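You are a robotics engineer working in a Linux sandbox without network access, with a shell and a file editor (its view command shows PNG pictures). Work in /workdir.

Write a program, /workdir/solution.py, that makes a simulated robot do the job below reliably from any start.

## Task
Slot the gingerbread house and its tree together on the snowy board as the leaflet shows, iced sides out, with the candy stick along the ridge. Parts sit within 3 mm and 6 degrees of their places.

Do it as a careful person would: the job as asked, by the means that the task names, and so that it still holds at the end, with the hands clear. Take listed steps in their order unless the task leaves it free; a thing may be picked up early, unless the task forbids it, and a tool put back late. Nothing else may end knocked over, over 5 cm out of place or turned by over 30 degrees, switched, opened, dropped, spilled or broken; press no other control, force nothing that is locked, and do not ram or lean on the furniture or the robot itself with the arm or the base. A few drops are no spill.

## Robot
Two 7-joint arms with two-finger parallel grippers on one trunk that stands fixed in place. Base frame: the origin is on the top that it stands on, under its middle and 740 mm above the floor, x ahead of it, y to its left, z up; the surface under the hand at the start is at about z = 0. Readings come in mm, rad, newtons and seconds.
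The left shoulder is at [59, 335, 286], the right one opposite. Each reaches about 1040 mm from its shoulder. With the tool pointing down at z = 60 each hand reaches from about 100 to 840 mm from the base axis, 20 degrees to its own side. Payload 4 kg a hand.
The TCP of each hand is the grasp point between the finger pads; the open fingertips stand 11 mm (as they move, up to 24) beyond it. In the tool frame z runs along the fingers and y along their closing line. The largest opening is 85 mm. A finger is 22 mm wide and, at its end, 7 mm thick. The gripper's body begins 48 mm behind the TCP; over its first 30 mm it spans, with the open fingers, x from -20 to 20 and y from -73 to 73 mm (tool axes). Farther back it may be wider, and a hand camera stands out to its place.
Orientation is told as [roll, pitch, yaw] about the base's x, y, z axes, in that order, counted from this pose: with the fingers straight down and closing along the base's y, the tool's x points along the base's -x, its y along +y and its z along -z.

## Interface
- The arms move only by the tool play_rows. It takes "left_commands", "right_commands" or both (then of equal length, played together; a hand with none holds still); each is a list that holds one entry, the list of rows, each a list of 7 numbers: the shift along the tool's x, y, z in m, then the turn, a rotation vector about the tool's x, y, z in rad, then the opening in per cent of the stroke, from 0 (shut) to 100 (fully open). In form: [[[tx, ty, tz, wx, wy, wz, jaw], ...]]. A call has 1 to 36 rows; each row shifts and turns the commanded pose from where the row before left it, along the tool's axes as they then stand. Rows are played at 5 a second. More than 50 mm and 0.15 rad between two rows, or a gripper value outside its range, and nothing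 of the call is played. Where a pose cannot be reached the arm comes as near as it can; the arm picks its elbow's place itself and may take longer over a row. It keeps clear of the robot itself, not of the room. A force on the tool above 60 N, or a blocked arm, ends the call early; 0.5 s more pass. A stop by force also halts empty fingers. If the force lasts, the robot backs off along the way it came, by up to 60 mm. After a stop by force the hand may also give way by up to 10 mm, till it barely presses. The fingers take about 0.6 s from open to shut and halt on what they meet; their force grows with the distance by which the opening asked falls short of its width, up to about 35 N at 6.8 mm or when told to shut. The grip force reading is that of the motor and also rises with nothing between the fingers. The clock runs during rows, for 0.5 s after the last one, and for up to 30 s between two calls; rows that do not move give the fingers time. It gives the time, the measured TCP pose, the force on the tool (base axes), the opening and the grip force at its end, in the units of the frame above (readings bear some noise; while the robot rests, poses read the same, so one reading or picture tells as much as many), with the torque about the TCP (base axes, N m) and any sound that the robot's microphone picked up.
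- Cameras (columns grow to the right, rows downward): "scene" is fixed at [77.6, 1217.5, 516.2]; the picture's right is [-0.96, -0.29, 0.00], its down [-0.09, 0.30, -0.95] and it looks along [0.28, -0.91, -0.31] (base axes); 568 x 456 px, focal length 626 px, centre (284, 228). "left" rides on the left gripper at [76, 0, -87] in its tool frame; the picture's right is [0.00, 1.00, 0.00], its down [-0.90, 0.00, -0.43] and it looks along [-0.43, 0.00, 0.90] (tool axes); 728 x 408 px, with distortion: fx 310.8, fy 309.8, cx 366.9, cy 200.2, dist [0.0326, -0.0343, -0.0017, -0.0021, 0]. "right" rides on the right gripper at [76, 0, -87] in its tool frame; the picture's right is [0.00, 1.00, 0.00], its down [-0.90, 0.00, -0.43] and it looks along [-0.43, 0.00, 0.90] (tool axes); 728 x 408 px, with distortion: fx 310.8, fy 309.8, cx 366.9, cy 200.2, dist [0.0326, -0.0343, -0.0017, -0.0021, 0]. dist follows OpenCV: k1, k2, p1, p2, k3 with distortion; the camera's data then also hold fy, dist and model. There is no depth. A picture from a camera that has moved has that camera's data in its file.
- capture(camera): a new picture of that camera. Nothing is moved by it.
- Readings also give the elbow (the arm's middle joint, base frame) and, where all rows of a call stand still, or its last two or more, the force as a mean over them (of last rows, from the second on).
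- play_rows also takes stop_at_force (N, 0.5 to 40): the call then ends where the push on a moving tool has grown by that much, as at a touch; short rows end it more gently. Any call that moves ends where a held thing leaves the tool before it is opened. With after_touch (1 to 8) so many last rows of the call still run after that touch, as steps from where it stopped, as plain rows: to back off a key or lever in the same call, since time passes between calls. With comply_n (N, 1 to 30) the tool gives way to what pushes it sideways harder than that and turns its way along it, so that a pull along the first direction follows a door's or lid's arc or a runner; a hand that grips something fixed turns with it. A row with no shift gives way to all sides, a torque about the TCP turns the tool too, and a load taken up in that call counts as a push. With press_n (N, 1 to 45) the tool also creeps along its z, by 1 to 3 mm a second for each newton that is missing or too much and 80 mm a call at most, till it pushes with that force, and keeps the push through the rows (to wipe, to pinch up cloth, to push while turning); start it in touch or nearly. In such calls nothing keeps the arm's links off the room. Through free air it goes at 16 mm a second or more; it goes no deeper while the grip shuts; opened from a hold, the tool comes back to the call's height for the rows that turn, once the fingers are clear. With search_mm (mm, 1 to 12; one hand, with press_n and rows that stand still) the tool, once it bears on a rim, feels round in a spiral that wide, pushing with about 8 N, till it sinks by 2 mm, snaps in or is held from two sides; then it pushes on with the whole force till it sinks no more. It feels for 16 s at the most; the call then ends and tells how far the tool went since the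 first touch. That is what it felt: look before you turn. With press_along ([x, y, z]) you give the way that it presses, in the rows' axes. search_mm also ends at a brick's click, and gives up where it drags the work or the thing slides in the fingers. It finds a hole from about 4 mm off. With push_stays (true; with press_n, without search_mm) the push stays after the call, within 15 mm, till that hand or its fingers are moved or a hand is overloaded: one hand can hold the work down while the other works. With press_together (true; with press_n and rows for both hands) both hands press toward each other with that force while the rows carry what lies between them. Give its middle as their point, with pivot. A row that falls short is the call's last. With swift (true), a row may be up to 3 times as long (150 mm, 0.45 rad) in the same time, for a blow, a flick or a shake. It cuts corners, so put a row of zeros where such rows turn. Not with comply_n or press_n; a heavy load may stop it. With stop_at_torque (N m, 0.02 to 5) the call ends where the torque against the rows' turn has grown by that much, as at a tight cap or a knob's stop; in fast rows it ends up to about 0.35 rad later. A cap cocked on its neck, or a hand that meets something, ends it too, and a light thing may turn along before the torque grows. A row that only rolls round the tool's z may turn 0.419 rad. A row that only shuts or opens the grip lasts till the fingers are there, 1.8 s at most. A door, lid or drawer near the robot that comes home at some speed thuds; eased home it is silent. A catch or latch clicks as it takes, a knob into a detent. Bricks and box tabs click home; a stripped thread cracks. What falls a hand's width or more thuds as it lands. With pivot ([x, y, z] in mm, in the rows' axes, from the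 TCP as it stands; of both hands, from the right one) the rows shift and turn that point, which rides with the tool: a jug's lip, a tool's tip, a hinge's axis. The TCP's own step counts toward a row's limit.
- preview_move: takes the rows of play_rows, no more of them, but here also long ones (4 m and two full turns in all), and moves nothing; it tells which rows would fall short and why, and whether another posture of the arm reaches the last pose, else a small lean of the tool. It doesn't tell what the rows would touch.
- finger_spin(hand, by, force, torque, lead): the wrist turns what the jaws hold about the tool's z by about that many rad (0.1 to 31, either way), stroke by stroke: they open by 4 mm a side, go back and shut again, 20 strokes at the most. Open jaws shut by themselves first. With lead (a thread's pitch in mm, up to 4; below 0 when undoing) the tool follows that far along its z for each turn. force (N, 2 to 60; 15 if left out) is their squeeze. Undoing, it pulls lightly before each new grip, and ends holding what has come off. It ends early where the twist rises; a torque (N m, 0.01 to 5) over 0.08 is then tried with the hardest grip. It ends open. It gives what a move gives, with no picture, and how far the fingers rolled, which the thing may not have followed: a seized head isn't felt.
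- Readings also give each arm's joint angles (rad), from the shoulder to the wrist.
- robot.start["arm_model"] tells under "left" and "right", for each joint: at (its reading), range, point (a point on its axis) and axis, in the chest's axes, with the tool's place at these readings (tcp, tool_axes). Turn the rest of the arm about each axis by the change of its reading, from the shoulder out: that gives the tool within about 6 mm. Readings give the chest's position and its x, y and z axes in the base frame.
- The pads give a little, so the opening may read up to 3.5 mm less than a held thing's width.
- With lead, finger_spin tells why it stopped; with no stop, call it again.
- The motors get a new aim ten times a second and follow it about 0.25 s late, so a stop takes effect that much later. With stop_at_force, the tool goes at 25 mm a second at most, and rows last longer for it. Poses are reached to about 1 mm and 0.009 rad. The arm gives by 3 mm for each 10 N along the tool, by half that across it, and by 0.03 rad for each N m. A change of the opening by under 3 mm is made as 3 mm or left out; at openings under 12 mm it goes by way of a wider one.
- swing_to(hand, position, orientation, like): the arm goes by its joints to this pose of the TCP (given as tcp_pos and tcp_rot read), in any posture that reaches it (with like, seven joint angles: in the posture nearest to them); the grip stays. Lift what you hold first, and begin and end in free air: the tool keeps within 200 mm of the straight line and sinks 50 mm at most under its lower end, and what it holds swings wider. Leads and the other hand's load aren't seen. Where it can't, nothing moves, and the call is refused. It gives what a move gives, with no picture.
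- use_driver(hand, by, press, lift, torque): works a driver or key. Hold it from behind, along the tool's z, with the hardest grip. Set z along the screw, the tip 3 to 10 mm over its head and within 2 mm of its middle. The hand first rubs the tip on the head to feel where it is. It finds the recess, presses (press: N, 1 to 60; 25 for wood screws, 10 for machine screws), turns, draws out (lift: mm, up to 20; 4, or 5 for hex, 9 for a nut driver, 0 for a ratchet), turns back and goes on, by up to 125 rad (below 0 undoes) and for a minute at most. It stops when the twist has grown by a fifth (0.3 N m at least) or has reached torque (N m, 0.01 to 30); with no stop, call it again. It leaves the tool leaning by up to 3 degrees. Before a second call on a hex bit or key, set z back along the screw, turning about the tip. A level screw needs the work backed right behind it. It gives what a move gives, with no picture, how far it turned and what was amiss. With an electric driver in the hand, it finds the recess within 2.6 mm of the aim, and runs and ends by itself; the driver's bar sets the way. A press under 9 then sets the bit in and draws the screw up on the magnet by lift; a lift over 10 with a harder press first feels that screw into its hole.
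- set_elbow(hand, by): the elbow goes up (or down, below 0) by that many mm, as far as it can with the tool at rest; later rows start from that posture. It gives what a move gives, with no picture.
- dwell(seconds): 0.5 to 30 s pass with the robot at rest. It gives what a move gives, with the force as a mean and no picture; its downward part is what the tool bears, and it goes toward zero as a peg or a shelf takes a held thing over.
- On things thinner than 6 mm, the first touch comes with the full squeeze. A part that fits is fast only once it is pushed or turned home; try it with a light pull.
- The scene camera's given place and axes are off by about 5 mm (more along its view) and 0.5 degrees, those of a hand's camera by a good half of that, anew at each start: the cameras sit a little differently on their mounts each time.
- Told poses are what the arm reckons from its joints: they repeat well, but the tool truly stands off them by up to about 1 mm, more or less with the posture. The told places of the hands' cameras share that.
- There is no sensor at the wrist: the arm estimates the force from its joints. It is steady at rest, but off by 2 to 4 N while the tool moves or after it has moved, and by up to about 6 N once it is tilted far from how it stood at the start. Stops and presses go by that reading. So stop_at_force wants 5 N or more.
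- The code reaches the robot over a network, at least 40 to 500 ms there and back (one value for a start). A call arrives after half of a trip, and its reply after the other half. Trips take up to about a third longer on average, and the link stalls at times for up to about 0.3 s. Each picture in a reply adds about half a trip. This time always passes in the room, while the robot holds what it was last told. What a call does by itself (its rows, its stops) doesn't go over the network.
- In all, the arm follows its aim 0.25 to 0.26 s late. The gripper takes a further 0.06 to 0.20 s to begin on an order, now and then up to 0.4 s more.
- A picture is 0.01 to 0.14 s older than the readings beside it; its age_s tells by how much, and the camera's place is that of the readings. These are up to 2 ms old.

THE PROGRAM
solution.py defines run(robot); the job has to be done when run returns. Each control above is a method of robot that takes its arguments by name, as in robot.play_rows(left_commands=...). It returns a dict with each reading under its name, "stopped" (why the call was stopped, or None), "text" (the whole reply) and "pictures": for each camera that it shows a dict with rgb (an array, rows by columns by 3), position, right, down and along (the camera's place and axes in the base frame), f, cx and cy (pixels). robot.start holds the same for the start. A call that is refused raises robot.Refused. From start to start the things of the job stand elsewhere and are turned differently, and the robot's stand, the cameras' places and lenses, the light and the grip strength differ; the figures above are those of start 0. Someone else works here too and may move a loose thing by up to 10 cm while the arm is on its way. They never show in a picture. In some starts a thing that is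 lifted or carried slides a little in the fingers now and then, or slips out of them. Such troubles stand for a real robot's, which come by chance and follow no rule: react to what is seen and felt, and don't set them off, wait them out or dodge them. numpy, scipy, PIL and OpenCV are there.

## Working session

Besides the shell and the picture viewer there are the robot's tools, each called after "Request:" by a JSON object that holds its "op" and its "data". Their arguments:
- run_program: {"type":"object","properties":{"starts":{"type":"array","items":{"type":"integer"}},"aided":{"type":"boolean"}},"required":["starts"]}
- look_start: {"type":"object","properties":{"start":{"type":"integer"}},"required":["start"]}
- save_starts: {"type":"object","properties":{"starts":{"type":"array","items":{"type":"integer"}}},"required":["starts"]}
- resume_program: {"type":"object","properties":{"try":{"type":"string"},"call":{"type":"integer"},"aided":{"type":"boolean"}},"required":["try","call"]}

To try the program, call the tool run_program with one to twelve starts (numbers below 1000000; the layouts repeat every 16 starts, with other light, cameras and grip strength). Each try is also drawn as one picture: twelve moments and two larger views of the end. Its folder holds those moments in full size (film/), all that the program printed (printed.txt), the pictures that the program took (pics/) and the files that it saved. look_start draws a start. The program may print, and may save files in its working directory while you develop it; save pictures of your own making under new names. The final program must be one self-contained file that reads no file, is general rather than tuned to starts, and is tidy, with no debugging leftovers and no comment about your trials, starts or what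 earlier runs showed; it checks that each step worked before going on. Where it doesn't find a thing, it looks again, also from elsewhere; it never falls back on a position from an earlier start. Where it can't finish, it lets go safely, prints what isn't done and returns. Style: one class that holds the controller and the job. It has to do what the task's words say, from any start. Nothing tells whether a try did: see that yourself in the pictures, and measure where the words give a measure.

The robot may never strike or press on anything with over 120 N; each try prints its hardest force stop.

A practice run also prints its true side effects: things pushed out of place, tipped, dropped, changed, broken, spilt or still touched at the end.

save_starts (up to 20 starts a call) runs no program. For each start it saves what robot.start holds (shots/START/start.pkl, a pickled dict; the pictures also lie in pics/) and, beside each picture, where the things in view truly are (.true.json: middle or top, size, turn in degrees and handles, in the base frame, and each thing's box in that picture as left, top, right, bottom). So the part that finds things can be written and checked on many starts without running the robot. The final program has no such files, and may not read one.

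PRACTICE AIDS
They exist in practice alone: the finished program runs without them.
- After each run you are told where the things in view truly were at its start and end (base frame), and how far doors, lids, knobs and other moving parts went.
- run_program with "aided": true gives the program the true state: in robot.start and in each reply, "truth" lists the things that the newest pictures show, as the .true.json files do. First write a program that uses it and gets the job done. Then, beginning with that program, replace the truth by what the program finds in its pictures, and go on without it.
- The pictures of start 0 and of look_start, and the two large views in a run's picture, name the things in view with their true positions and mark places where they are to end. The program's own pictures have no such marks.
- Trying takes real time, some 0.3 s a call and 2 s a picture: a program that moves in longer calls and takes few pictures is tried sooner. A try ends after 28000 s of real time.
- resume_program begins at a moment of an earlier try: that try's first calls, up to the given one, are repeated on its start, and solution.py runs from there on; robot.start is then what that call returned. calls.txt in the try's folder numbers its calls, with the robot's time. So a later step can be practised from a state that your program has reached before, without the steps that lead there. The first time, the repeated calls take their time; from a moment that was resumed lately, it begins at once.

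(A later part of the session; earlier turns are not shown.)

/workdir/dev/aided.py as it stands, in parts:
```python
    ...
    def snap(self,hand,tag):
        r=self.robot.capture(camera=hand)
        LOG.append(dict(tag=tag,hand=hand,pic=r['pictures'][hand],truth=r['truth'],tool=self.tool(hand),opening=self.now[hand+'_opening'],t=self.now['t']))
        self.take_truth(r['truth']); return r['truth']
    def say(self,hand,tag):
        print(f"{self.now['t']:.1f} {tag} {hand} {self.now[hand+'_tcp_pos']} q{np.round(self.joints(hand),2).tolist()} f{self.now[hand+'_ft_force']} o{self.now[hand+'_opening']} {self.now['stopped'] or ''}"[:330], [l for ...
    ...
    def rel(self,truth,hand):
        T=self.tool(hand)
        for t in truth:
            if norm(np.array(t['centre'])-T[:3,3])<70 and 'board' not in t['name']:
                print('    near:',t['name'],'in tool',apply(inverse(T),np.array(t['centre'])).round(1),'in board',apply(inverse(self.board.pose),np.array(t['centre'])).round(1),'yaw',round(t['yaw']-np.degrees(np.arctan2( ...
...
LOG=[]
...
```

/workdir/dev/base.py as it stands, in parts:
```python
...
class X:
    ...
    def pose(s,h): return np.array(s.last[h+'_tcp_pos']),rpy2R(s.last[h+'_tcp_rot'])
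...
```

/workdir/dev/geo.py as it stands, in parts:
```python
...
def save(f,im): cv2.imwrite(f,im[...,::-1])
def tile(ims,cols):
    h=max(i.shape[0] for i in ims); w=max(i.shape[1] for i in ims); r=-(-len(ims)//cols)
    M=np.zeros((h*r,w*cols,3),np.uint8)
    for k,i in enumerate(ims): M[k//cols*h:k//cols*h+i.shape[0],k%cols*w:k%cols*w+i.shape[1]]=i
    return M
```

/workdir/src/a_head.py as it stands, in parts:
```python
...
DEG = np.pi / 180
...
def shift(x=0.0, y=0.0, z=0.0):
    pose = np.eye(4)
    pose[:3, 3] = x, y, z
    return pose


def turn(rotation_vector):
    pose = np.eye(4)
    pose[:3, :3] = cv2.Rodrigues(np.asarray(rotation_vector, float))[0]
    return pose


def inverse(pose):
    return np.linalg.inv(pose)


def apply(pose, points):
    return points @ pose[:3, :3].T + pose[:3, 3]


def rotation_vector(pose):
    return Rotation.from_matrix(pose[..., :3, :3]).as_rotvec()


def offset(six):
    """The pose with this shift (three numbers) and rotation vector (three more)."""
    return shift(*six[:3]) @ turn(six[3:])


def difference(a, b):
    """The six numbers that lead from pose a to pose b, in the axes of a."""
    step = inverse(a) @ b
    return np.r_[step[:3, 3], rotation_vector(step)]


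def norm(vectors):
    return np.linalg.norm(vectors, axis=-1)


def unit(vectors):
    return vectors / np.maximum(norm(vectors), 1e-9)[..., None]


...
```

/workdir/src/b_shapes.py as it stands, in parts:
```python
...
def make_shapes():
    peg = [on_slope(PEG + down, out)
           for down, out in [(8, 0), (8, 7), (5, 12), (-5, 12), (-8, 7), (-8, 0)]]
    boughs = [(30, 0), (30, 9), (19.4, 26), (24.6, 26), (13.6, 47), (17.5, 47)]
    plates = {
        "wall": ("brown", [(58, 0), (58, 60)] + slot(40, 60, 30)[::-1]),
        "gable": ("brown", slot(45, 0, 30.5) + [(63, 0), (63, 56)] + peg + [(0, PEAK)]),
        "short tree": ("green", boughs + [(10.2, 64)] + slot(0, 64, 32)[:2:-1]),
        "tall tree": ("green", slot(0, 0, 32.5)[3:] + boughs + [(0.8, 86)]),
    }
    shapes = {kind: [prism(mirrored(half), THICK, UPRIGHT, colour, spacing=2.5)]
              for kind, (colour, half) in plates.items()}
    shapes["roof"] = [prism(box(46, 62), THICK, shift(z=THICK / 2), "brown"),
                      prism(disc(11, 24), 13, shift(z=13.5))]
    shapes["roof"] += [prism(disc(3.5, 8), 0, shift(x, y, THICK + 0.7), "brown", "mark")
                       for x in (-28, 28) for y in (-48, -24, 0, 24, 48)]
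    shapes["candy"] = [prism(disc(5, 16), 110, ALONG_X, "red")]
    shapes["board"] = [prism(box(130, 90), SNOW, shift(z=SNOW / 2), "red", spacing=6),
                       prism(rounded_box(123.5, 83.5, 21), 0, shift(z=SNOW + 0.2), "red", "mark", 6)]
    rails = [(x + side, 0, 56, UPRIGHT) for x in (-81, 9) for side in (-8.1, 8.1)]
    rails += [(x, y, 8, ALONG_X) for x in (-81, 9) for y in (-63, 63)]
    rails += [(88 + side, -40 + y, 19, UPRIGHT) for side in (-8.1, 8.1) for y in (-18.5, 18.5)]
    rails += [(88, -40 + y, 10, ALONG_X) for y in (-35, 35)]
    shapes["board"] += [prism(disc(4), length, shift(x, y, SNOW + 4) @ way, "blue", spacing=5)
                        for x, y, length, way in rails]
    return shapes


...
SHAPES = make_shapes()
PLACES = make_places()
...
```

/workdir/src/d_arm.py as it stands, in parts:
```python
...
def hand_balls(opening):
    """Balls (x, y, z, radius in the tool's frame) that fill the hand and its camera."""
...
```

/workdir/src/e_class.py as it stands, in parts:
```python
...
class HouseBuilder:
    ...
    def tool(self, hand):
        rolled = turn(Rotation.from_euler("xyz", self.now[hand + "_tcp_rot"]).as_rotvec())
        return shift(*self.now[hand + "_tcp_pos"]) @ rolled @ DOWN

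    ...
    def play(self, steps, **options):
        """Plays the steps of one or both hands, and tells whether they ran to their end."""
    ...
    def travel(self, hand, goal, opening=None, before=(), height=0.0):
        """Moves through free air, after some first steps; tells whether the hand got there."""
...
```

View /tmp/a.png

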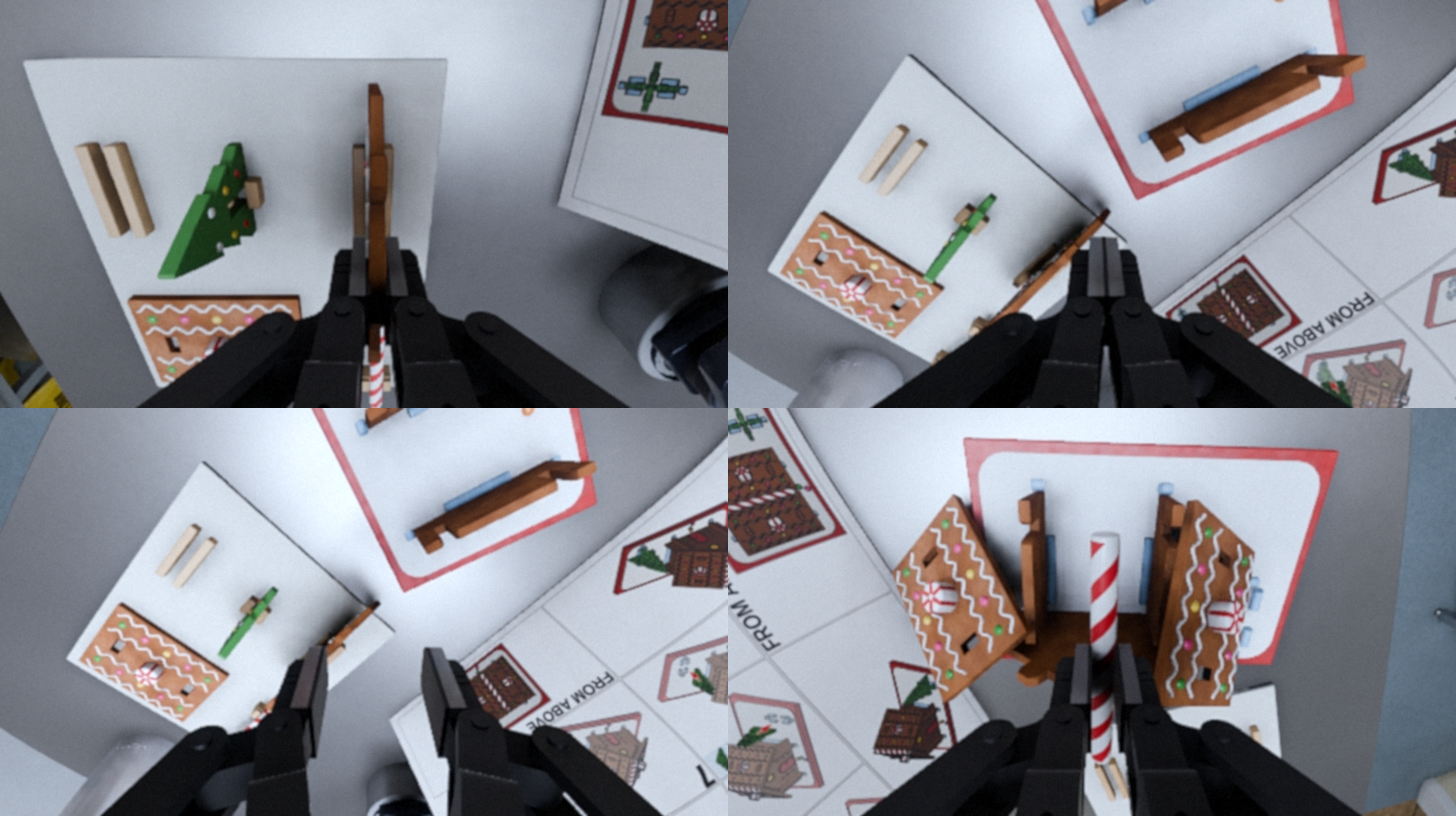

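```bash
cd /workdir; grep MOVED runs/006_*/printed.txt | cut -c1-200; sed -n 52,66p runs/006_start5/calls.txt; cat > dev/exp1.py <<'E'

def run(robot):
    print(list(robot.start.keys()))
    st=pickle.load(open('/workdir/shots/5/start.pkl','rb'))
    for k in ('arm_model',): robot.start.setdefault(k,st[k])
    b=HouseBuilder(robot); hand='right'; b.jaw[hand]=46/.85; b.parked.add('left')
    b.board=Record(kind='board',pose=shift(464,-13,0)@turn(Z*-9*DEG))
    for k in ('wall','gable'):
        for i in (0,1): b.parts.append(Record(kind=k,pose=b.board.pose@PLACES[k][i],place=i))
    part=Record(kind='roof',pose=shift(495,-404,8)@turn(Z*164*DEG),place=None); b.parts.append(part)
    try:
        a=b.aim[hand]
        for w in (23,22,21,20,21):
            b.play({hand:[(a,32,5)]})
            b.play({hand:[(a,w,5),(a,w,5),(a,w,5)]}); print('asked',w,b.now[hand+'_opening'],b.now[hand+'_grip_force']); b.snap(hand,f'w{w}')
        part.in_hand=inverse(b.tool(hand))@part.pose; b.held=part
        goal=b.board.pose@PLACES['roof'][1]; out=goal[:3,2]
        goal=max([goal,goal@turn(Z*np.pi)],key=lambda g:(g@inverse(part.in_hand))[2,0])
        b.travel(hand,shift(*(out*40))@goal@inverse(part.in_hand),before=[(shift(z=22)@b.aim[hand],None,11)])
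        b.say(hand,'carried'); print(b.now[hand+'_grip_force']); b.rel(b.snap(hand,'carried'),hand)
        put=goal@inverse(part.in_hand); at=lambda d: shift(*(out*d))@put
        b.play({hand:[(at(16),None,8)]}); b.rel(b.snap(hand,'near'),hand)
        b.play({hand:[(at(-3),None,2)]},stop_at_force=7); b.say(hand,'in'); print('    left',((b.tool(hand)-put)[:3,3]@out).round(1)); b.rel(b.snap(hand,'in'),hand)
        a=b.aim[hand]
        b.play({hand:[(a,40,5),(a@shift(z=-30),None,15),(shift(z=25)@a@shift(z=-50),None,40)]}); print([t for t in b.snap(hand,'out') if 'roof' in t['name']])
    finally: pickle.dump(LOG,open('log.pkl','wb'))
E
cat src/a_head.py src/b_shapes.py src/d_arm.py src/e_class.py dev/aided.py dev/exp1.py > solution.py
```

```text
52 77.8 s capture
53 83.1 s play_rows
54 85.0 s play_rows
55 85.1 s capture
56 88.4 s play_rows
57 88.6 s capture
58 90.7 s play_rows
59 90.8 s capture
60 93.4 s play_rows
61 94.7 s play_rows
62 94.8 s capture
63 98.9 s play_rows
64 99.1 s capture
65 100.3 s play_rows
66 100.4 s capture
```

Request:
{"op": "resume_program", "data": {"try": "006_start5", "call": 60, "aided": true}}

```text
start 5: the program ran to its end; ended at 120 s after 23 calls; force stops 0; side effects: none; picture: runs/007_start5/film.png
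truly, at the start (base frame, mm): snowy cake board middle [464.0, -13.0, 11.0], turned -9.0 degrees; gingerbread side wall middle [485.0, -260.0, 38.0], turned 90.0 degrees; gingerbread gable middle [330.0, -260.0, 62.0], turned 90.0 degrees; gingerbread roof middle [495.0, -404.0, 18.0], turned 164.0 degrees; short biscuit tree middle [410.0, -260.0, 40.0], turned 90.0 degrees; gingerbread side wall middle [485.0, 210.0, 38.0], turned 90.0 degrees; gingerbread gable middle [330.0, 210.0, 62.0], turned 90.0 degrees; gingerbread roof middle [445.0, 342.0, 18.0], turned 90.0 degrees; tall biscuit tree middle [410.0, 210.0, 51.0], turned 90.0 degrees; candy stick middle [325.0, 345.0, 25.0], turned 179.0 degrees; first gingerbread board middle [405.0, -320.0, 10.0], turned 90.0 degrees; second gingerbread board middle [405.0, 270.0, 12.0], turned 90.0 degrees; gingerbread leaflet middle [170.0, -9.0, 133.0], turned 90.0 degrees
truly, at the end (base frame, mm): snowy cake board middle [464.0, -13.0, 11.0], turned -9.0 degrees; gingerbread side wall middle [473.0, -14.0, 44.0], turned 81.0 degrees; gingerbread gable middle [423.0, -46.0, 68.0], turned -9.0 degrees; gingerbread roof middle [387.0, 1.0, 99.0], turned 171.0 degrees; short biscuit tree middle [410.0, -260.0, 40.0], turned 90.0 degrees; gingerbread side wall middle [384.0, 0.0, 44.0], turned -99.0 degrees; gingerbread gable middle [435.0, 33.0, 68.0], turned 171.0 degrees; gingerbread roof middle [445.0, 342.0, 18.0], turned 90.0 degrees; tall biscuit tree middle [410.0, 210.0, 51.0], turned 90.0 degrees; candy stick middle [325.0, 345.0, 25.0], turned -178.0 degrees; gingerbread leaflet middle [170.0, -9.0, 133.0], turned 90.0 degrees; second gingerbread board middle [405.0, 270.0, 12.0], turned 90.0 degrees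; first gingerbread board middle [405.0, -320.0, 10.0], turned 90.0 degrees
['stopped', 'text', 't', 'left_tcp_pos', 'left_tcp_rot', 'left_ft_force', 'left_ft_torque', 'left_opening', 'left_grip_force', 'left_joint angles', 'left_elbow', 'right_tcp_pos', 'right_tcp_rot', 'right_ft_force', 'right_ft_torque', 'right_opening', 'right_grip_force', 'right_joint angles', 'right_elbow', "right joints allow a turn about the tool's z of", 'chest position', 'chest axes', 'truth', 'pictures', 'arm_model']
asked 23 22.8 0.1
asked 22 21.9 0.3
asked 21 21.6 1.0
asked 20 29.6 0.0
asked 21 21.6 1.2
113.0 carried right [347.1, 6.3, 148.4] q[1.36, 0.52, 0.04, 2.05, 1.03, 0.82, -2.31] f[0.5, 1.3, 0.3] o21.6  []
0.8
    near: gingerbread roof in tool [-0.4  0.  22.4] in board [-104.4    0.7  131. ] yaw 180 tilt 35
    near: gingerbread roof in tool [-0.6  0.5 21.8] in board [-88.1   0.2 112. ] yaw 180 tilt 35
117.6 in right [374.7, 2.3, 116.5] q[1.32, 0.6, 0.09, 2.06, 1.14, 0.71, -2.38] f[-5.2, 1.8, 3.3] o21.6  []
    left -2.0
    near: gingerbread roof in tool [-2.4  0.4 20.8] in board [-79.1   0.6  99. ] yaw 180 tilt 40
[{'name': 'gingerbread roof', 'centre': [387.0, 1.0, 99.0], 'size': [92.0, 124.0, 20.0], 'yaw': 171.0, 'tilt': 40, 'foot_top_z': [62.0, 137.0]}, {'name': 'gingerbread roof', 'centre': [445.0, 342.0, 18.0], 'size': [92.0, 124.0, 20.0], 'yaw': 90.0, 'tilt': 0, 'foot_top_z': [8.0, 28.0]}]
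```

```bash
cd /workdir; cat > dev/data.py <<'E'
import sys,pickle,json,numpy as np,cv2,importlib.util,time
sys.path.insert(0,'/workdir/dev')
from geo import rect,save,tile,proj
def load(*parts):
    import types
    m=types.ModuleType('S'); exec(compile(''.join(open(f'/workdir/src/{p}.py').read() for p in parts),'S','exec'),m.__dict__); return m
NAMES={'snowy cake board':'board','gingerbread side wall':'wall','gingerbread gable':'gable','gingerbread roof':'roof','short biscuit tree':'short tree','tall biscuit tree':'tall tree','candy stick':'candy'}
def true_things(S,truth):
    out=[]
    for t in truth:
        k=NAMES.get(t['name'])
        if not k: continue
        c=np.array(t['centre']); yaw=t['yaw']*S.DEG
        if k=='candy': P=S.shift(*c)@S.turn(S.Z*(yaw+np.pi/2))
        elif k=='board': P=S.shift(c[0],c[1],0)@S.turn(S.Z*yaw)
        elif k=='roof': P=S.shift(*c)@S.turn(S.Z*yaw)@S.turn(S.Y*t['tilt']*S.DEG)@S.shift(z=-10)
        else: P=S.shift(*c)@S.turn(S.Z*yaw)@S.shift(z=-t['size'][2]/2)
        out.append(S.Record(kind=k,pose=P,t=t))
    return out
def log(name): return pickle.load(open(f'/workdir/runs/{name}/log.pkl','rb'))
def shots(n):
    st=pickle.load(open(f'/workdir/shots/{n}/start.pkl','rb')); seen={}
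    for c in ['scene','left','right']:
        for t in json.load(open(f'/workdir/shots/{n}/pics/000_{c}.true.json'))['things']: seen[(t['name'],tuple(t['centre']))]=t
    return st,list(seen.values())
E
cat > /tmp/v2.py <<'E'
import sys; sys.path.insert(0,'/workdir/dev')
from data import *
ims=[]
def hist(rgb):
    x=cv2.GaussianBlur(rgb.astype(np.float32),(0,0),0.8).reshape(-1,3)
    l=np.log(x+8); br=x.sum(1)>np.percentile(x.sum(1),60)
    u=l[:,0]-l[:,1]; v=l[:,1]-l[:,2]; u0=np.median(u[br]); v0=np.median(v[br])
    H=np.histogram2d(v-v0,u-u0,bins=300,range=[[-.6,1.4],[-.8,1.6]])
    col=np.stack([np.histogram2d(v-v0,u-u0,bins=300,range=[[-.6,1.4],[-.8,1.6]],weights=x[:,c])[0] for c in range(3)],-1)/np.maximum(H[0],1)[...,None]
    return H[0],col,(u0,v0)
def panel(pics,name):
    R=[hist(p['rgb']) for p in pics]; n=sum(r[0] for r in R); col=sum(r[1]*r[0][...,None] for r in R)/np.maximum(n,1)[...,None]
    im=(col/np.maximum(col.max(-1,keepdims=True),1)*np.clip(np.log1p(n)/4,0,1)[...,None]*255).astype(np.uint8)[::-1].copy()
    for a in np.arange(-.8,1.6,.2): X=int((a+.8)/2.4*300); cv2.line(im,(X,0),(X,299),(60,60,60) if abs(a)>.01 else (120,120,120),1)
    for a in np.arange(-.6,1.4,.2): Y=299-int((a+.6)/2*300); cv2.line(im,(0,Y),(299,Y),(60,60,60) if abs(a)>.01 else (120,120,120),1)
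    cv2.putText(im,name+' %.2f %.2f'%R[0][2],(2,12),0,.4,(255,255,255),1); ims.append(im)
for s in (1,3,5,6): panel([l['pic'] for l in log(f'006_start{s}')[:20:2]],f'log{s}')
for s in range(16): st,_=shots(s); panel([st['pictures'][h] for h in ('left','right')],str(s))
save('/tmp/a.png',tile(ims,5))
E
python3 /tmp/v2.py
```

```text
(no output)
```

View /tmp/a.png

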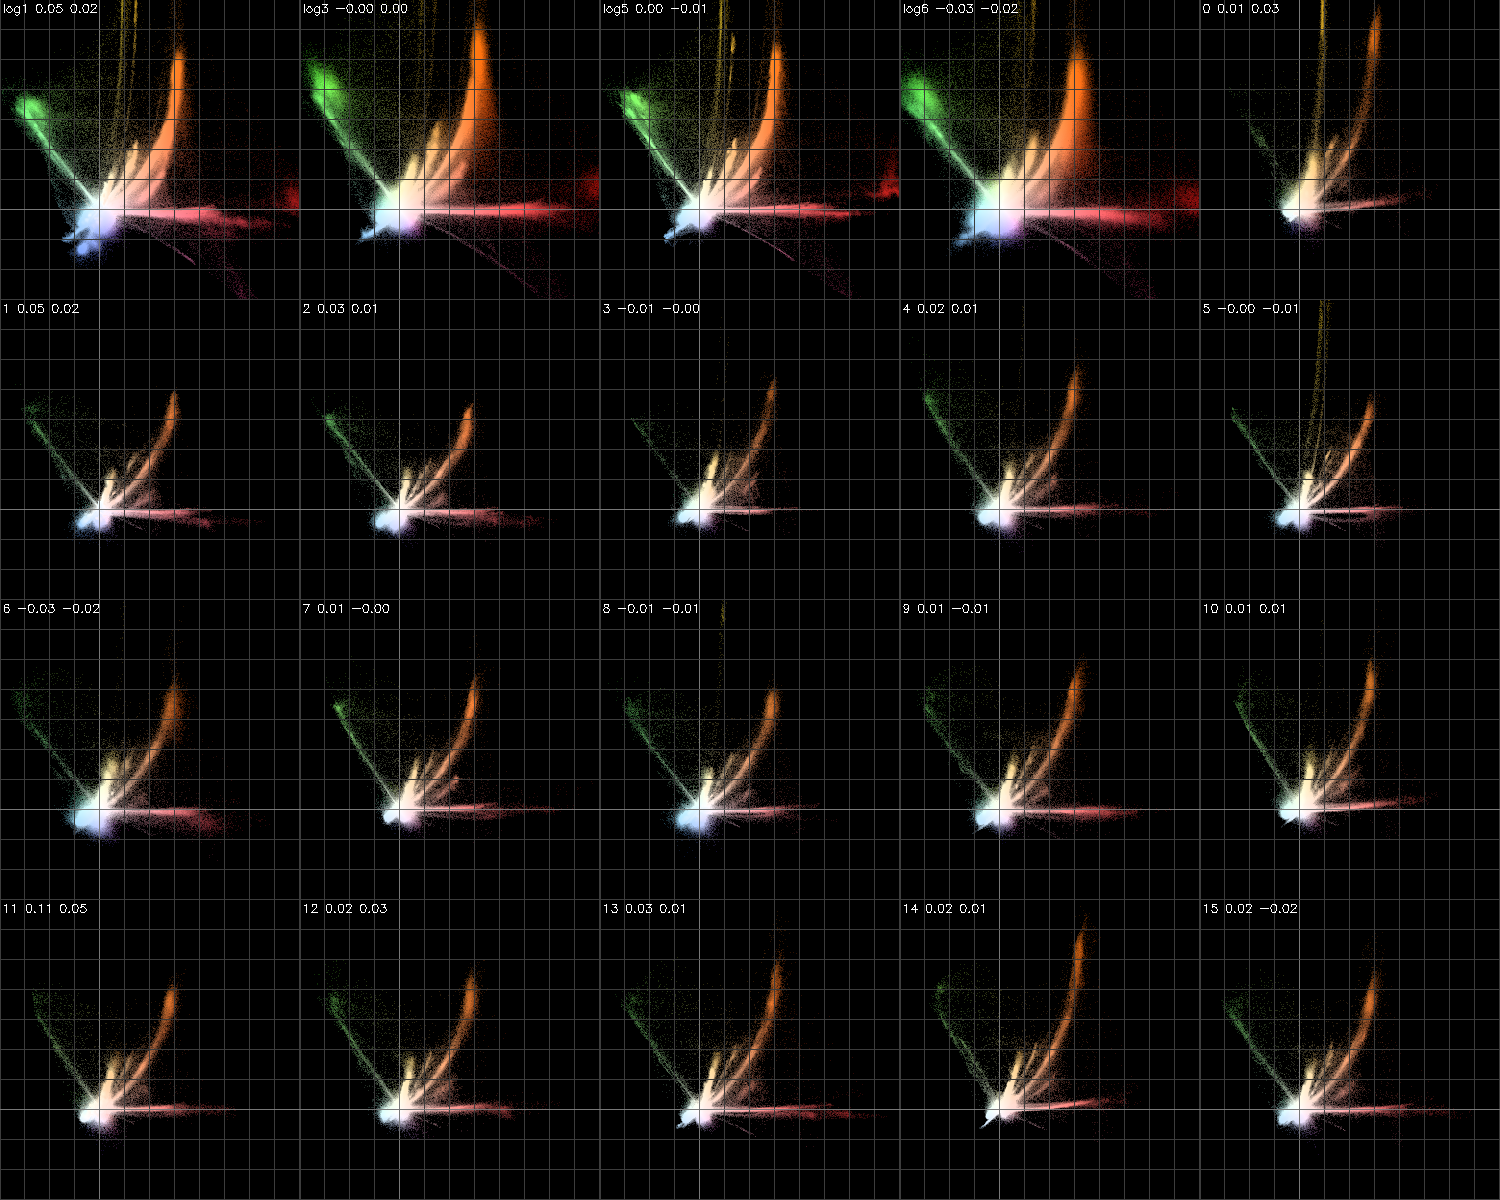

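```bash
cd /workdir; python3 - <<'E'
import re
s=open('src/b_shapes.py').read()
a=s.index('    rails = [(x + side, 0, 56'); b=s.index('    return shapes')
s=s[:a]+s[b:]
open('src/b_shapes.py','w').write(s)
E
cat > src/c_vision.py <<'E'


# ---------------------------------------------------------------------------------- pictures

def ramp(values, low, high):
    return np.clip((values - low) / (high - low), 0, 1)


def make_view(picture, hand=None, balls=np.zeros((0, 4))):
    """A picture with its camera's pose, maps of the colours sought, and the hand that is in it."""
    image = cv2.GaussianBlur(picture["rgb"].astype(np.float32), (0, 0), 0.7)
    logs = np.log(image + 8)
    warm, yellow = logs[..., 0] - logs[..., 1], logs[..., 1] - logs[..., 2]
    light = image[::4, ::4, 1] >= np.percentile(image[::4, ::4, 1], 60)
    warm -= np.median(warm[::4, ::4][light])
    yellow -= np.median(yellow[::4, ::4][light])
    colours = {"brown": ramp(warm, 0.25, 0.42) * ramp(yellow - 0.2 * warm, 0.03, 0.15),
               "red": ramp(warm, 0.12, 0.4) * ramp(yellow - 0.2 * warm, 0.08, 0.0),
               "green": ramp(-warm, 0.12, 0.35) * ramp(yellow, 0.05, 0.25),
               "blue": ramp(-warm - yellow, 0.05, 0.25)}
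    told = shift(*picture["position"])
    told[:3, :3] = np.transpose([picture["right"], picture["down"], picture["along"]])
    told = shift(*told[:3, 3]) @ turn(rotation_vector(told))
    return Record(image=image, colours=colours, told=told, pose=told, hand=hand, balls=balls,
                  focal=np.array([picture["f"], picture.get("fy", picture["f"])]),
                  centre=np.array([picture["cx"], picture["cy"]]) - PIXEL,
                  dist=np.array(picture.get("dist", np.zeros(5))), size=np.array(image.shape[1::-1]))


PIXEL = 0.0


def project(view, points):
    """The pixels of points, and which of them lie within the picture."""
    local = (points - view.pose[:3, 3]) @ view.pose[:3, :3]
    depth = np.maximum(local[..., 2], 1)
    x, y = local[..., 0] / depth, local[..., 1] / depth
    square = x * x + y * y
    k1, k2, p1, p2, k3 = view.dist
    r2 = np.minimum(square, 2.2)
    gain = 1 + r2 * (k1 + r2 * (k2 + r2 * k3)) + 2 * (p1 * y + p2 * x)
    pixels = np.stack([x * gain + p2 * r2, y * gain + p1 * r2], -1) * view.focal + view.centre
    within = (local[..., 2] > 20) & (square < 2.2) & ((pixels > 3) & (pixels < view.size - 4)).all(-1)
    return np.clip(pixels, -3000, 3000), within


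def rays(view, pixels):
    matrix = np.array([[view.focal[0], 0, view.centre[0]], [0, view.focal[1], view.centre[1]], [0, 0, 1]])
    flat = cv2.undistortPoints(pixels.astype(float)[:, None], matrix, view.dist)[:, 0]
    return np.c_[flat, np.ones(len(flat))] @ view.pose[:3, :3].T


def sample(image, pixels):
    """The values of an image at pixels given in rows and columns."""
    return cv2.remap(image, pixels.astype(np.float32), None, cv2.INTER_LINEAR, borderMode=cv2.BORDER_REPLICATE)


def cross2(a, b):
    return a[..., 0] * b[..., 1] - a[..., 1] * b[..., 0]


def hidden(view, points, things):
    """Which points the hand or one of the things hides from the camera."""
    eye = view.pose[:3, 3]
    length, way = norm(points - eye), unit(points - eye)

    def behind(centres, radii):
        along = way @ (centres - eye).T
        return (norm(centres - eye) ** 2 - along ** 2 < radii ** 2) & (along > 0) & (along - radii < length[:, None])

    result = behind(view.balls[:, :3], view.balls[:, 3]).any(1)
    for thing in things:
        for solid in SHAPES[thing.kind]:
            if solid.role != "body":
                continue
            middle = solid.hull.mean(0)
            near = ~result & behind(apply(thing.pose, middle[None]), norm(solid.hull - middle).max(keepdims=True))[:, 0]
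            if not near.any():
                continue
            local = inverse(thing.pose @ solid.frame)
            start = apply(local, points[near])
            span = apply(local, eye) - start
            faces = (np.array([-solid.half, solid.half]) - start[:, 2:]) / (span[:, 2:] + 1e-9)
            enter, leave = np.maximum(faces.min(1), 0), np.minimum(faces.max(1), 1)
            rel = solid.corners - start[:, None, :2]
            across = cross2(span[:, None], solid.sides) + 1e-9
            along_ray, along_side = cross2(rel, solid.sides) / across, cross2(rel, span[:, None]) / across
            cuts = (along_side >= 0) & (along_side < 1) & (along_ray > enter[:, None])
            result[near] = (enter < leave) & ((cuts.sum(1) % 2 == 1) | (cuts & (along_ray < leave[:, None])).any(1))
    return result


def visible_edges(view, thing, others):
    """A thing's edge points that show in a view: point, tangent, way out, and what kind of edge.

    The kind is 1 for an outline, with the thing's colour inside; -1 for a mark, with that colour
    outside; 0 for an edge between two faces that both show, or of a piece without one colour.
    """
    eye = apply(inverse(thing.pose), view.pose[:3, 3])
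    found = []
    for solid in SHAPES[thing.kind]:
        edges = solid.edges
        sight = unit(eye - edges[:, 0])
        facing = (edges[:, 2:] * sight[:, None]).sum(-1)
        if solid.role == "mark":
            out, kind, shows = edges[:, 3], -np.ones(len(edges)), facing[:, 0] > 0.25
        else:
            out, crease = edges[:, 2] + edges[:, 3], facing.min(1) > 0
            sharp = (edges[:, 2] * edges[:, 3]).sum(1) < 0.8
            kind = 1.0 * (~crease & (solid.colour is not None))
            shows = np.where(crease, sharp & (facing.min(1) > 0.12), facing.max(1) > 0)
        shows &= abs((edges[:, 1] * sight).sum(1)) < 0.95
        found.append(np.c_[edges[:, 0], edges[:, 1], unit(out), kind][shows])
    found = np.vstack(found)
    found = found[project(view, apply(thing.pose, found[:, :3]))[1]]
    return found[~hidden(view, apply(thing.pose, found[:, :3] + 0.5 * found[:, 6:9]), [thing] + others)]


def edge_profiles(view, thing, edges, reach):
    """Looks across each edge, so many pixels to either side, for where the picture has it.

    Gives the places and strengths of the best candidates, and how the edge moves in the picture
    with the thing's pose and with the camera's.
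    """
    points = apply(thing.pose, edges[:, :3])
    pixels = project(view, points)[0]
    slopes = project(view, points[:, None] + 0.1 * np.eye(3))[0] * 10 - pixels[:, None] * 10
    tangent, out = (np.einsum("ni,nij->nj", edges[:, k:k + 3] @ thing.pose[:3, :3].T, slopes) for k in (3, 6))
    normal = unit(tangent[:, ::-1] * [1, -1])
    normal *= np.where((normal * out).sum(1) < 0, -1, 1)[:, None]
    steps = np.arange(-reach - 7, reach + 8)
    line = pixels[:, None] + normal[:, None] * steps[:, None]
    profile = sample(view.image, line)
    colour = sample(view.colours[SHAPES[thing.kind][0].colour], line)
    change = norm(profile[:, 7:-5] - profile[:, 5:-7])
    before, here, after = change[:, :-2], change[:, 1:-1], change[:, 2:]
    peak = (here >= before) & (here > after)
    place = steps[7:-7] + np.clip((before - after) / (2 * (before + after - 2 * here) - 1e-6), -0.5, 0.5)
    count = 2 * reach + 1
    inner, outer = (np.mean([colour[:, 7 + side * k:7 + side * k + count] for k in (2, 2, 3, 5, 7)], 0)
                    for side in (-1, 1))
    kind = edges[:, 9:]
    own, other = np.where(kind < 0, outer, inner), np.where(kind < 0, inner, outer)
    likely = np.where(kind == 0, 0.3 * ramp(own + other, -0.5, 1), 0.04 + own * (1 - 0.8 * other))
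    strength = peak * likely * ramp(here / (np.sqrt(norm(profile[:, 7:-7])) + 2), 0.3, 2.5)
    best = np.argsort(-strength, 1)[:, :4]
    pull = np.einsum("nij,nj->ni", slopes, normal)
    on_thing, on_camera = pull @ thing.pose[:3, :3], pull @ view.pose[:3, :3]
    seen_at = apply(inverse(view.pose), points)
    return (np.take_along_axis(place, best, 1), np.take_along_axis(strength, best, 1),
            np.c_[on_thing, np.cross(edges[:, :3], on_thing)], -np.c_[on_camera, np.cross(seen_at, on_camera)])


def fit(views, things, spreads, others=(), reaches=(12, 5, 3), mount=None):
    """Moves things, each within about its spread, till their edges lie on those in the views.

    With a mount, the pose of the camera on the hand is fitted too, and given back.  Each thing is
    left with the count of its outline points in sight, and the share of them that were found.
    """
    firsts = [thing.pose for thing in things] + [np.eye(4)]
    stiffness = np.r_[np.ravel(spreads), [3, 3, 4, 0.006, 0.006, 0.006]] ** -2.0
    everything = list(things) + [other for other in others if all(other is not thing for thing in things)]
    for thing in things:
        thing.shown, thing.support = 0, 0.0
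    for reach in reaches:
        blocks = []
        for index, thing in enumerate(things):
            for view in views:
                edges = visible_edges(view, thing, [other for other in everything if other is not thing])
                if len(edges):
                    place, strength, own, camera = edge_profiles(view, thing, edges, reach)
                    slope = np.zeros((len(edges), len(stiffness)))
                    slope[:, 6 * index:6 * index + 6], slope[:, -6:] = own, camera * (mount is not None)
                    blocks.append((place, strength, slope, np.where(edges[:, 9] != 0, index, -1)))
        if not blocks:
            break
        place, strength, slope, owner = map(np.concatenate, zip(*blocks))
        poses = [thing.pose for thing in things] + [np.eye(4) if mount is None else mount]
        gone = np.concatenate([difference(first, pose) for first, pose in zip(firsts, poses)])
        step = np.zeros(len(stiffness))
        for width in np.geomspace(reach / 2, max(0.7, reach / 8), 8):
            miss = place - (slope @ step)[:, None]
            belief = strength * np.exp(-0.5 * (miss / width) ** 2)
            belief /= belief.sum(1, keepdims=True) + 0.1
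            weight = belief * strength / (1 + width)
            normal = slope.T @ (slope * weight.sum(1)[:, None]) + np.diag(stiffness)
            step += np.linalg.solve(normal, slope.T @ (weight * miss).sum(1) - stiffness * (gone + step))
        found = (ramp(strength, 0.05, 0.15) * (abs(place - (slope @ step)[:, None]) < 1.3)).max(1)
        doubt = np.sqrt(np.diag(np.linalg.inv(normal))).reshape(-1, 6)
        for index, thing in enumerate(things):
            thing.pose = thing.pose @ offset(step[6 * index:6 * index + 6])
            thing.shown, thing.doubt = (owner == index).sum(), doubt[index]
            thing.support = found[owner == index].sum() / max(thing.shown, 1)
        if mount is not None:
            mount = mount @ offset(step[-6:])
            for view in views:
                view.pose = view.told @ mount
    return mount
E
cat > dev/viz.py <<'E'
from data import *
S=load('a_head','b_shapes','c_vision','d_arm')
def view(l,mount=None):
    b=S.hand_balls(l['opening']); b[:,:3]=S.apply(l['tool'],b[:,:3])
    v=S.make_view(l['pic'],l['hand'],b); v.rgb=l['pic']['rgb']
    if mount is not None: v.pose=v.told@mount
    return v
def draw(v,things,scale=2,crop=None,gain=1):
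    im=cv2.resize(v.rgb,None,fx=scale,fy=scale,interpolation=cv2.INTER_CUBIC)
    im=(255*(im/255.)**(1/gain)).astype(np.uint8)
    for t in things:
        e=S.visible_edges(v,t,[o for o in things if o is not t])
        if not len(e): continue
        p=(S.project(v,S.apply(t.pose,e[:,:3]))[0]+.5)*scale-.5
        for q,k in zip(p,e[:,9]): cv2.circle(im,tuple((q*16).round().astype(int).tolist()),14,{1:(0,255,255),0:(255,255,0),-1:(0,0,255)}[int(k)],-1,cv2.LINE_AA,4)
    if crop: im=im[crop[1]*scale:crop[3]*scale,crop[0]*scale:crop[2]*scale]
    return im
np.set_printoptions(precision=2,suppress=True,linewidth=170)
E
cat > /tmp/v3.py <<'E'
import sys; sys.path.insert(0,'/workdir/dev')
from viz import *
for px in (0,0.5):
  S.PIXEL=px
  for s in (1,3,5,6):
    L=log(f'006_start{s}'); hand=L[4]['hand']
    seen={}
    for l in L[:5]:
        for t in l['truth']: seen[(t['name'],tuple(t['centre']))]=t
    T=true_things(S,seen.values()); P0=[t.pose for t in T]
    V=[view(l) for l in L[:6] if l['hand']==hand]
    t0=time.process_time()
    m=S.fit(V,T,[[5,5,.2,.002,.002,.05]]*len(T),mount=np.eye(4))
    print(px,s,'mount',S.difference(np.eye(4),m)*np.repeat([1,1/S.DEG],3),round(time.process_time()-t0,2))
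    if px==0:
        for t,p in zip(T,P0): print('   ',t.kind,t.shown,round(t.support,2),(t.pose-p)[:3,3],S.difference(p,t.pose)[3:]/S.DEG) if s in(1,3) else 0
    else: print('  mean support',np.mean([t.support for t in T]).round(3))
    if px==0: print('  mean support',np.mean([t.support for t in T]).round(3))
    if s==1 and px==0: save('/tmp/a.png',tile([draw(V[i],T) for i in (1,2)],1))
E
python3 /tmp/v3.py
```

```text
0 1 mount [-3.26 -1.44 -3.57  0.16  0.35 -0.33] 0.55
    board 468 0.98 [-2.08 -1.69 -0.28] [-0.16  0.19 -0.04]
    wall 492 0.9 [-0.24 -0.69 -0.07] [-0.13  0.02  0.39]
    gable 761 0.79 [-1.34 -1.71  0.37] [0.09 0.03 0.43]
    roof 490 0.78 [ 0.04 -1.75 -0.08] [ 0.   -0.03  0.31]
    short tree 452 0.77 [-0.47 -1.88 -0.08] [ 0.05 -0.05  0.08]
    wall 261 0.9 [-2.08 -0.36  0.08] [-0.04  0.03 -1.06]
    gable 211 0.8 [-1.45  0.17 -0.04] [-0.09  0.   -0.56]
    roof 162 0.8 [-2.37  0.36 -0.01] [0.01 0.01 0.11]
    tall tree 139 0.87 [-1.93 -0.73 -0.02] [-0.02 -0.   -2.26]
    candy 90 0.56 [-2.45  0.12  0.  ] [-0.    0.    0.88]
  mean support 0.815
0 3 mount [ 4.91 -3.11 -0.72 -0.25 -0.41  0.07] 0.55
    board 769 0.82 [-2.69  0.51 -0.4 ] [-0.09  0.1  -0.12]
    wall 547 0.88 [-1.7  -1.42 -0.  ] [-0.16  0.02  0.08]
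    gable 604 0.82 [-3.08 -0.28  0.2 ] [-0.01  0.02  0.13]
    roof 295 0.89 [-2.09 -1.1   0.02] [ 0.    0.03 -0.25]
    short tree 353 0.84 [-1.95 -0.99 -0.  ] [0.03 0.03 0.66]
    wall 210 0.83 [-2.76  0.02 -0.01] [-0.06 -0.01 -0.01]
    gable 315 0.84 [-2.    0.72  0.03] [-0.16  0.   -0.34]
    roof 223 0.79 [-3.11  0.19 -0.01] [0.01 0.   0.33]
    tall tree 176 0.85 [-2.33  0.55 -0.  ] [-0.03 -0.01 -1.75]
    candy 82 0.41 [4.22 6.33 0.01] [ 0.   -0.   -0.36]
  mean support 0.798
0 5 mount [ 0.33 -1.23 -4.02 -0.07  0.13 -0.31] 0.55
  mean support 0.8
0 6 mount [ 2.07 -2.07 -3.85 -0.4   0.4   0.05] 0.58
  mean support 0.85
0.5 1 mount [-3.34 -1.86 -3.67  0.21  0.3  -0.33] 0.62
  mean support 0.814
0.5 3 mount [ 4.63 -3.1  -0.6  -0.21 -0.44  0.09] 0.57
  mean support 0.803
0.5 5 mount [ 0.06 -1.51 -4.02 -0.02  0.1  -0.3 ] 0.48
  mean support 0.803
0.5 6 mount [ 2.05 -2.47 -3.92 -0.35  0.35  0.05] 0.53
  mean support 0.851
```

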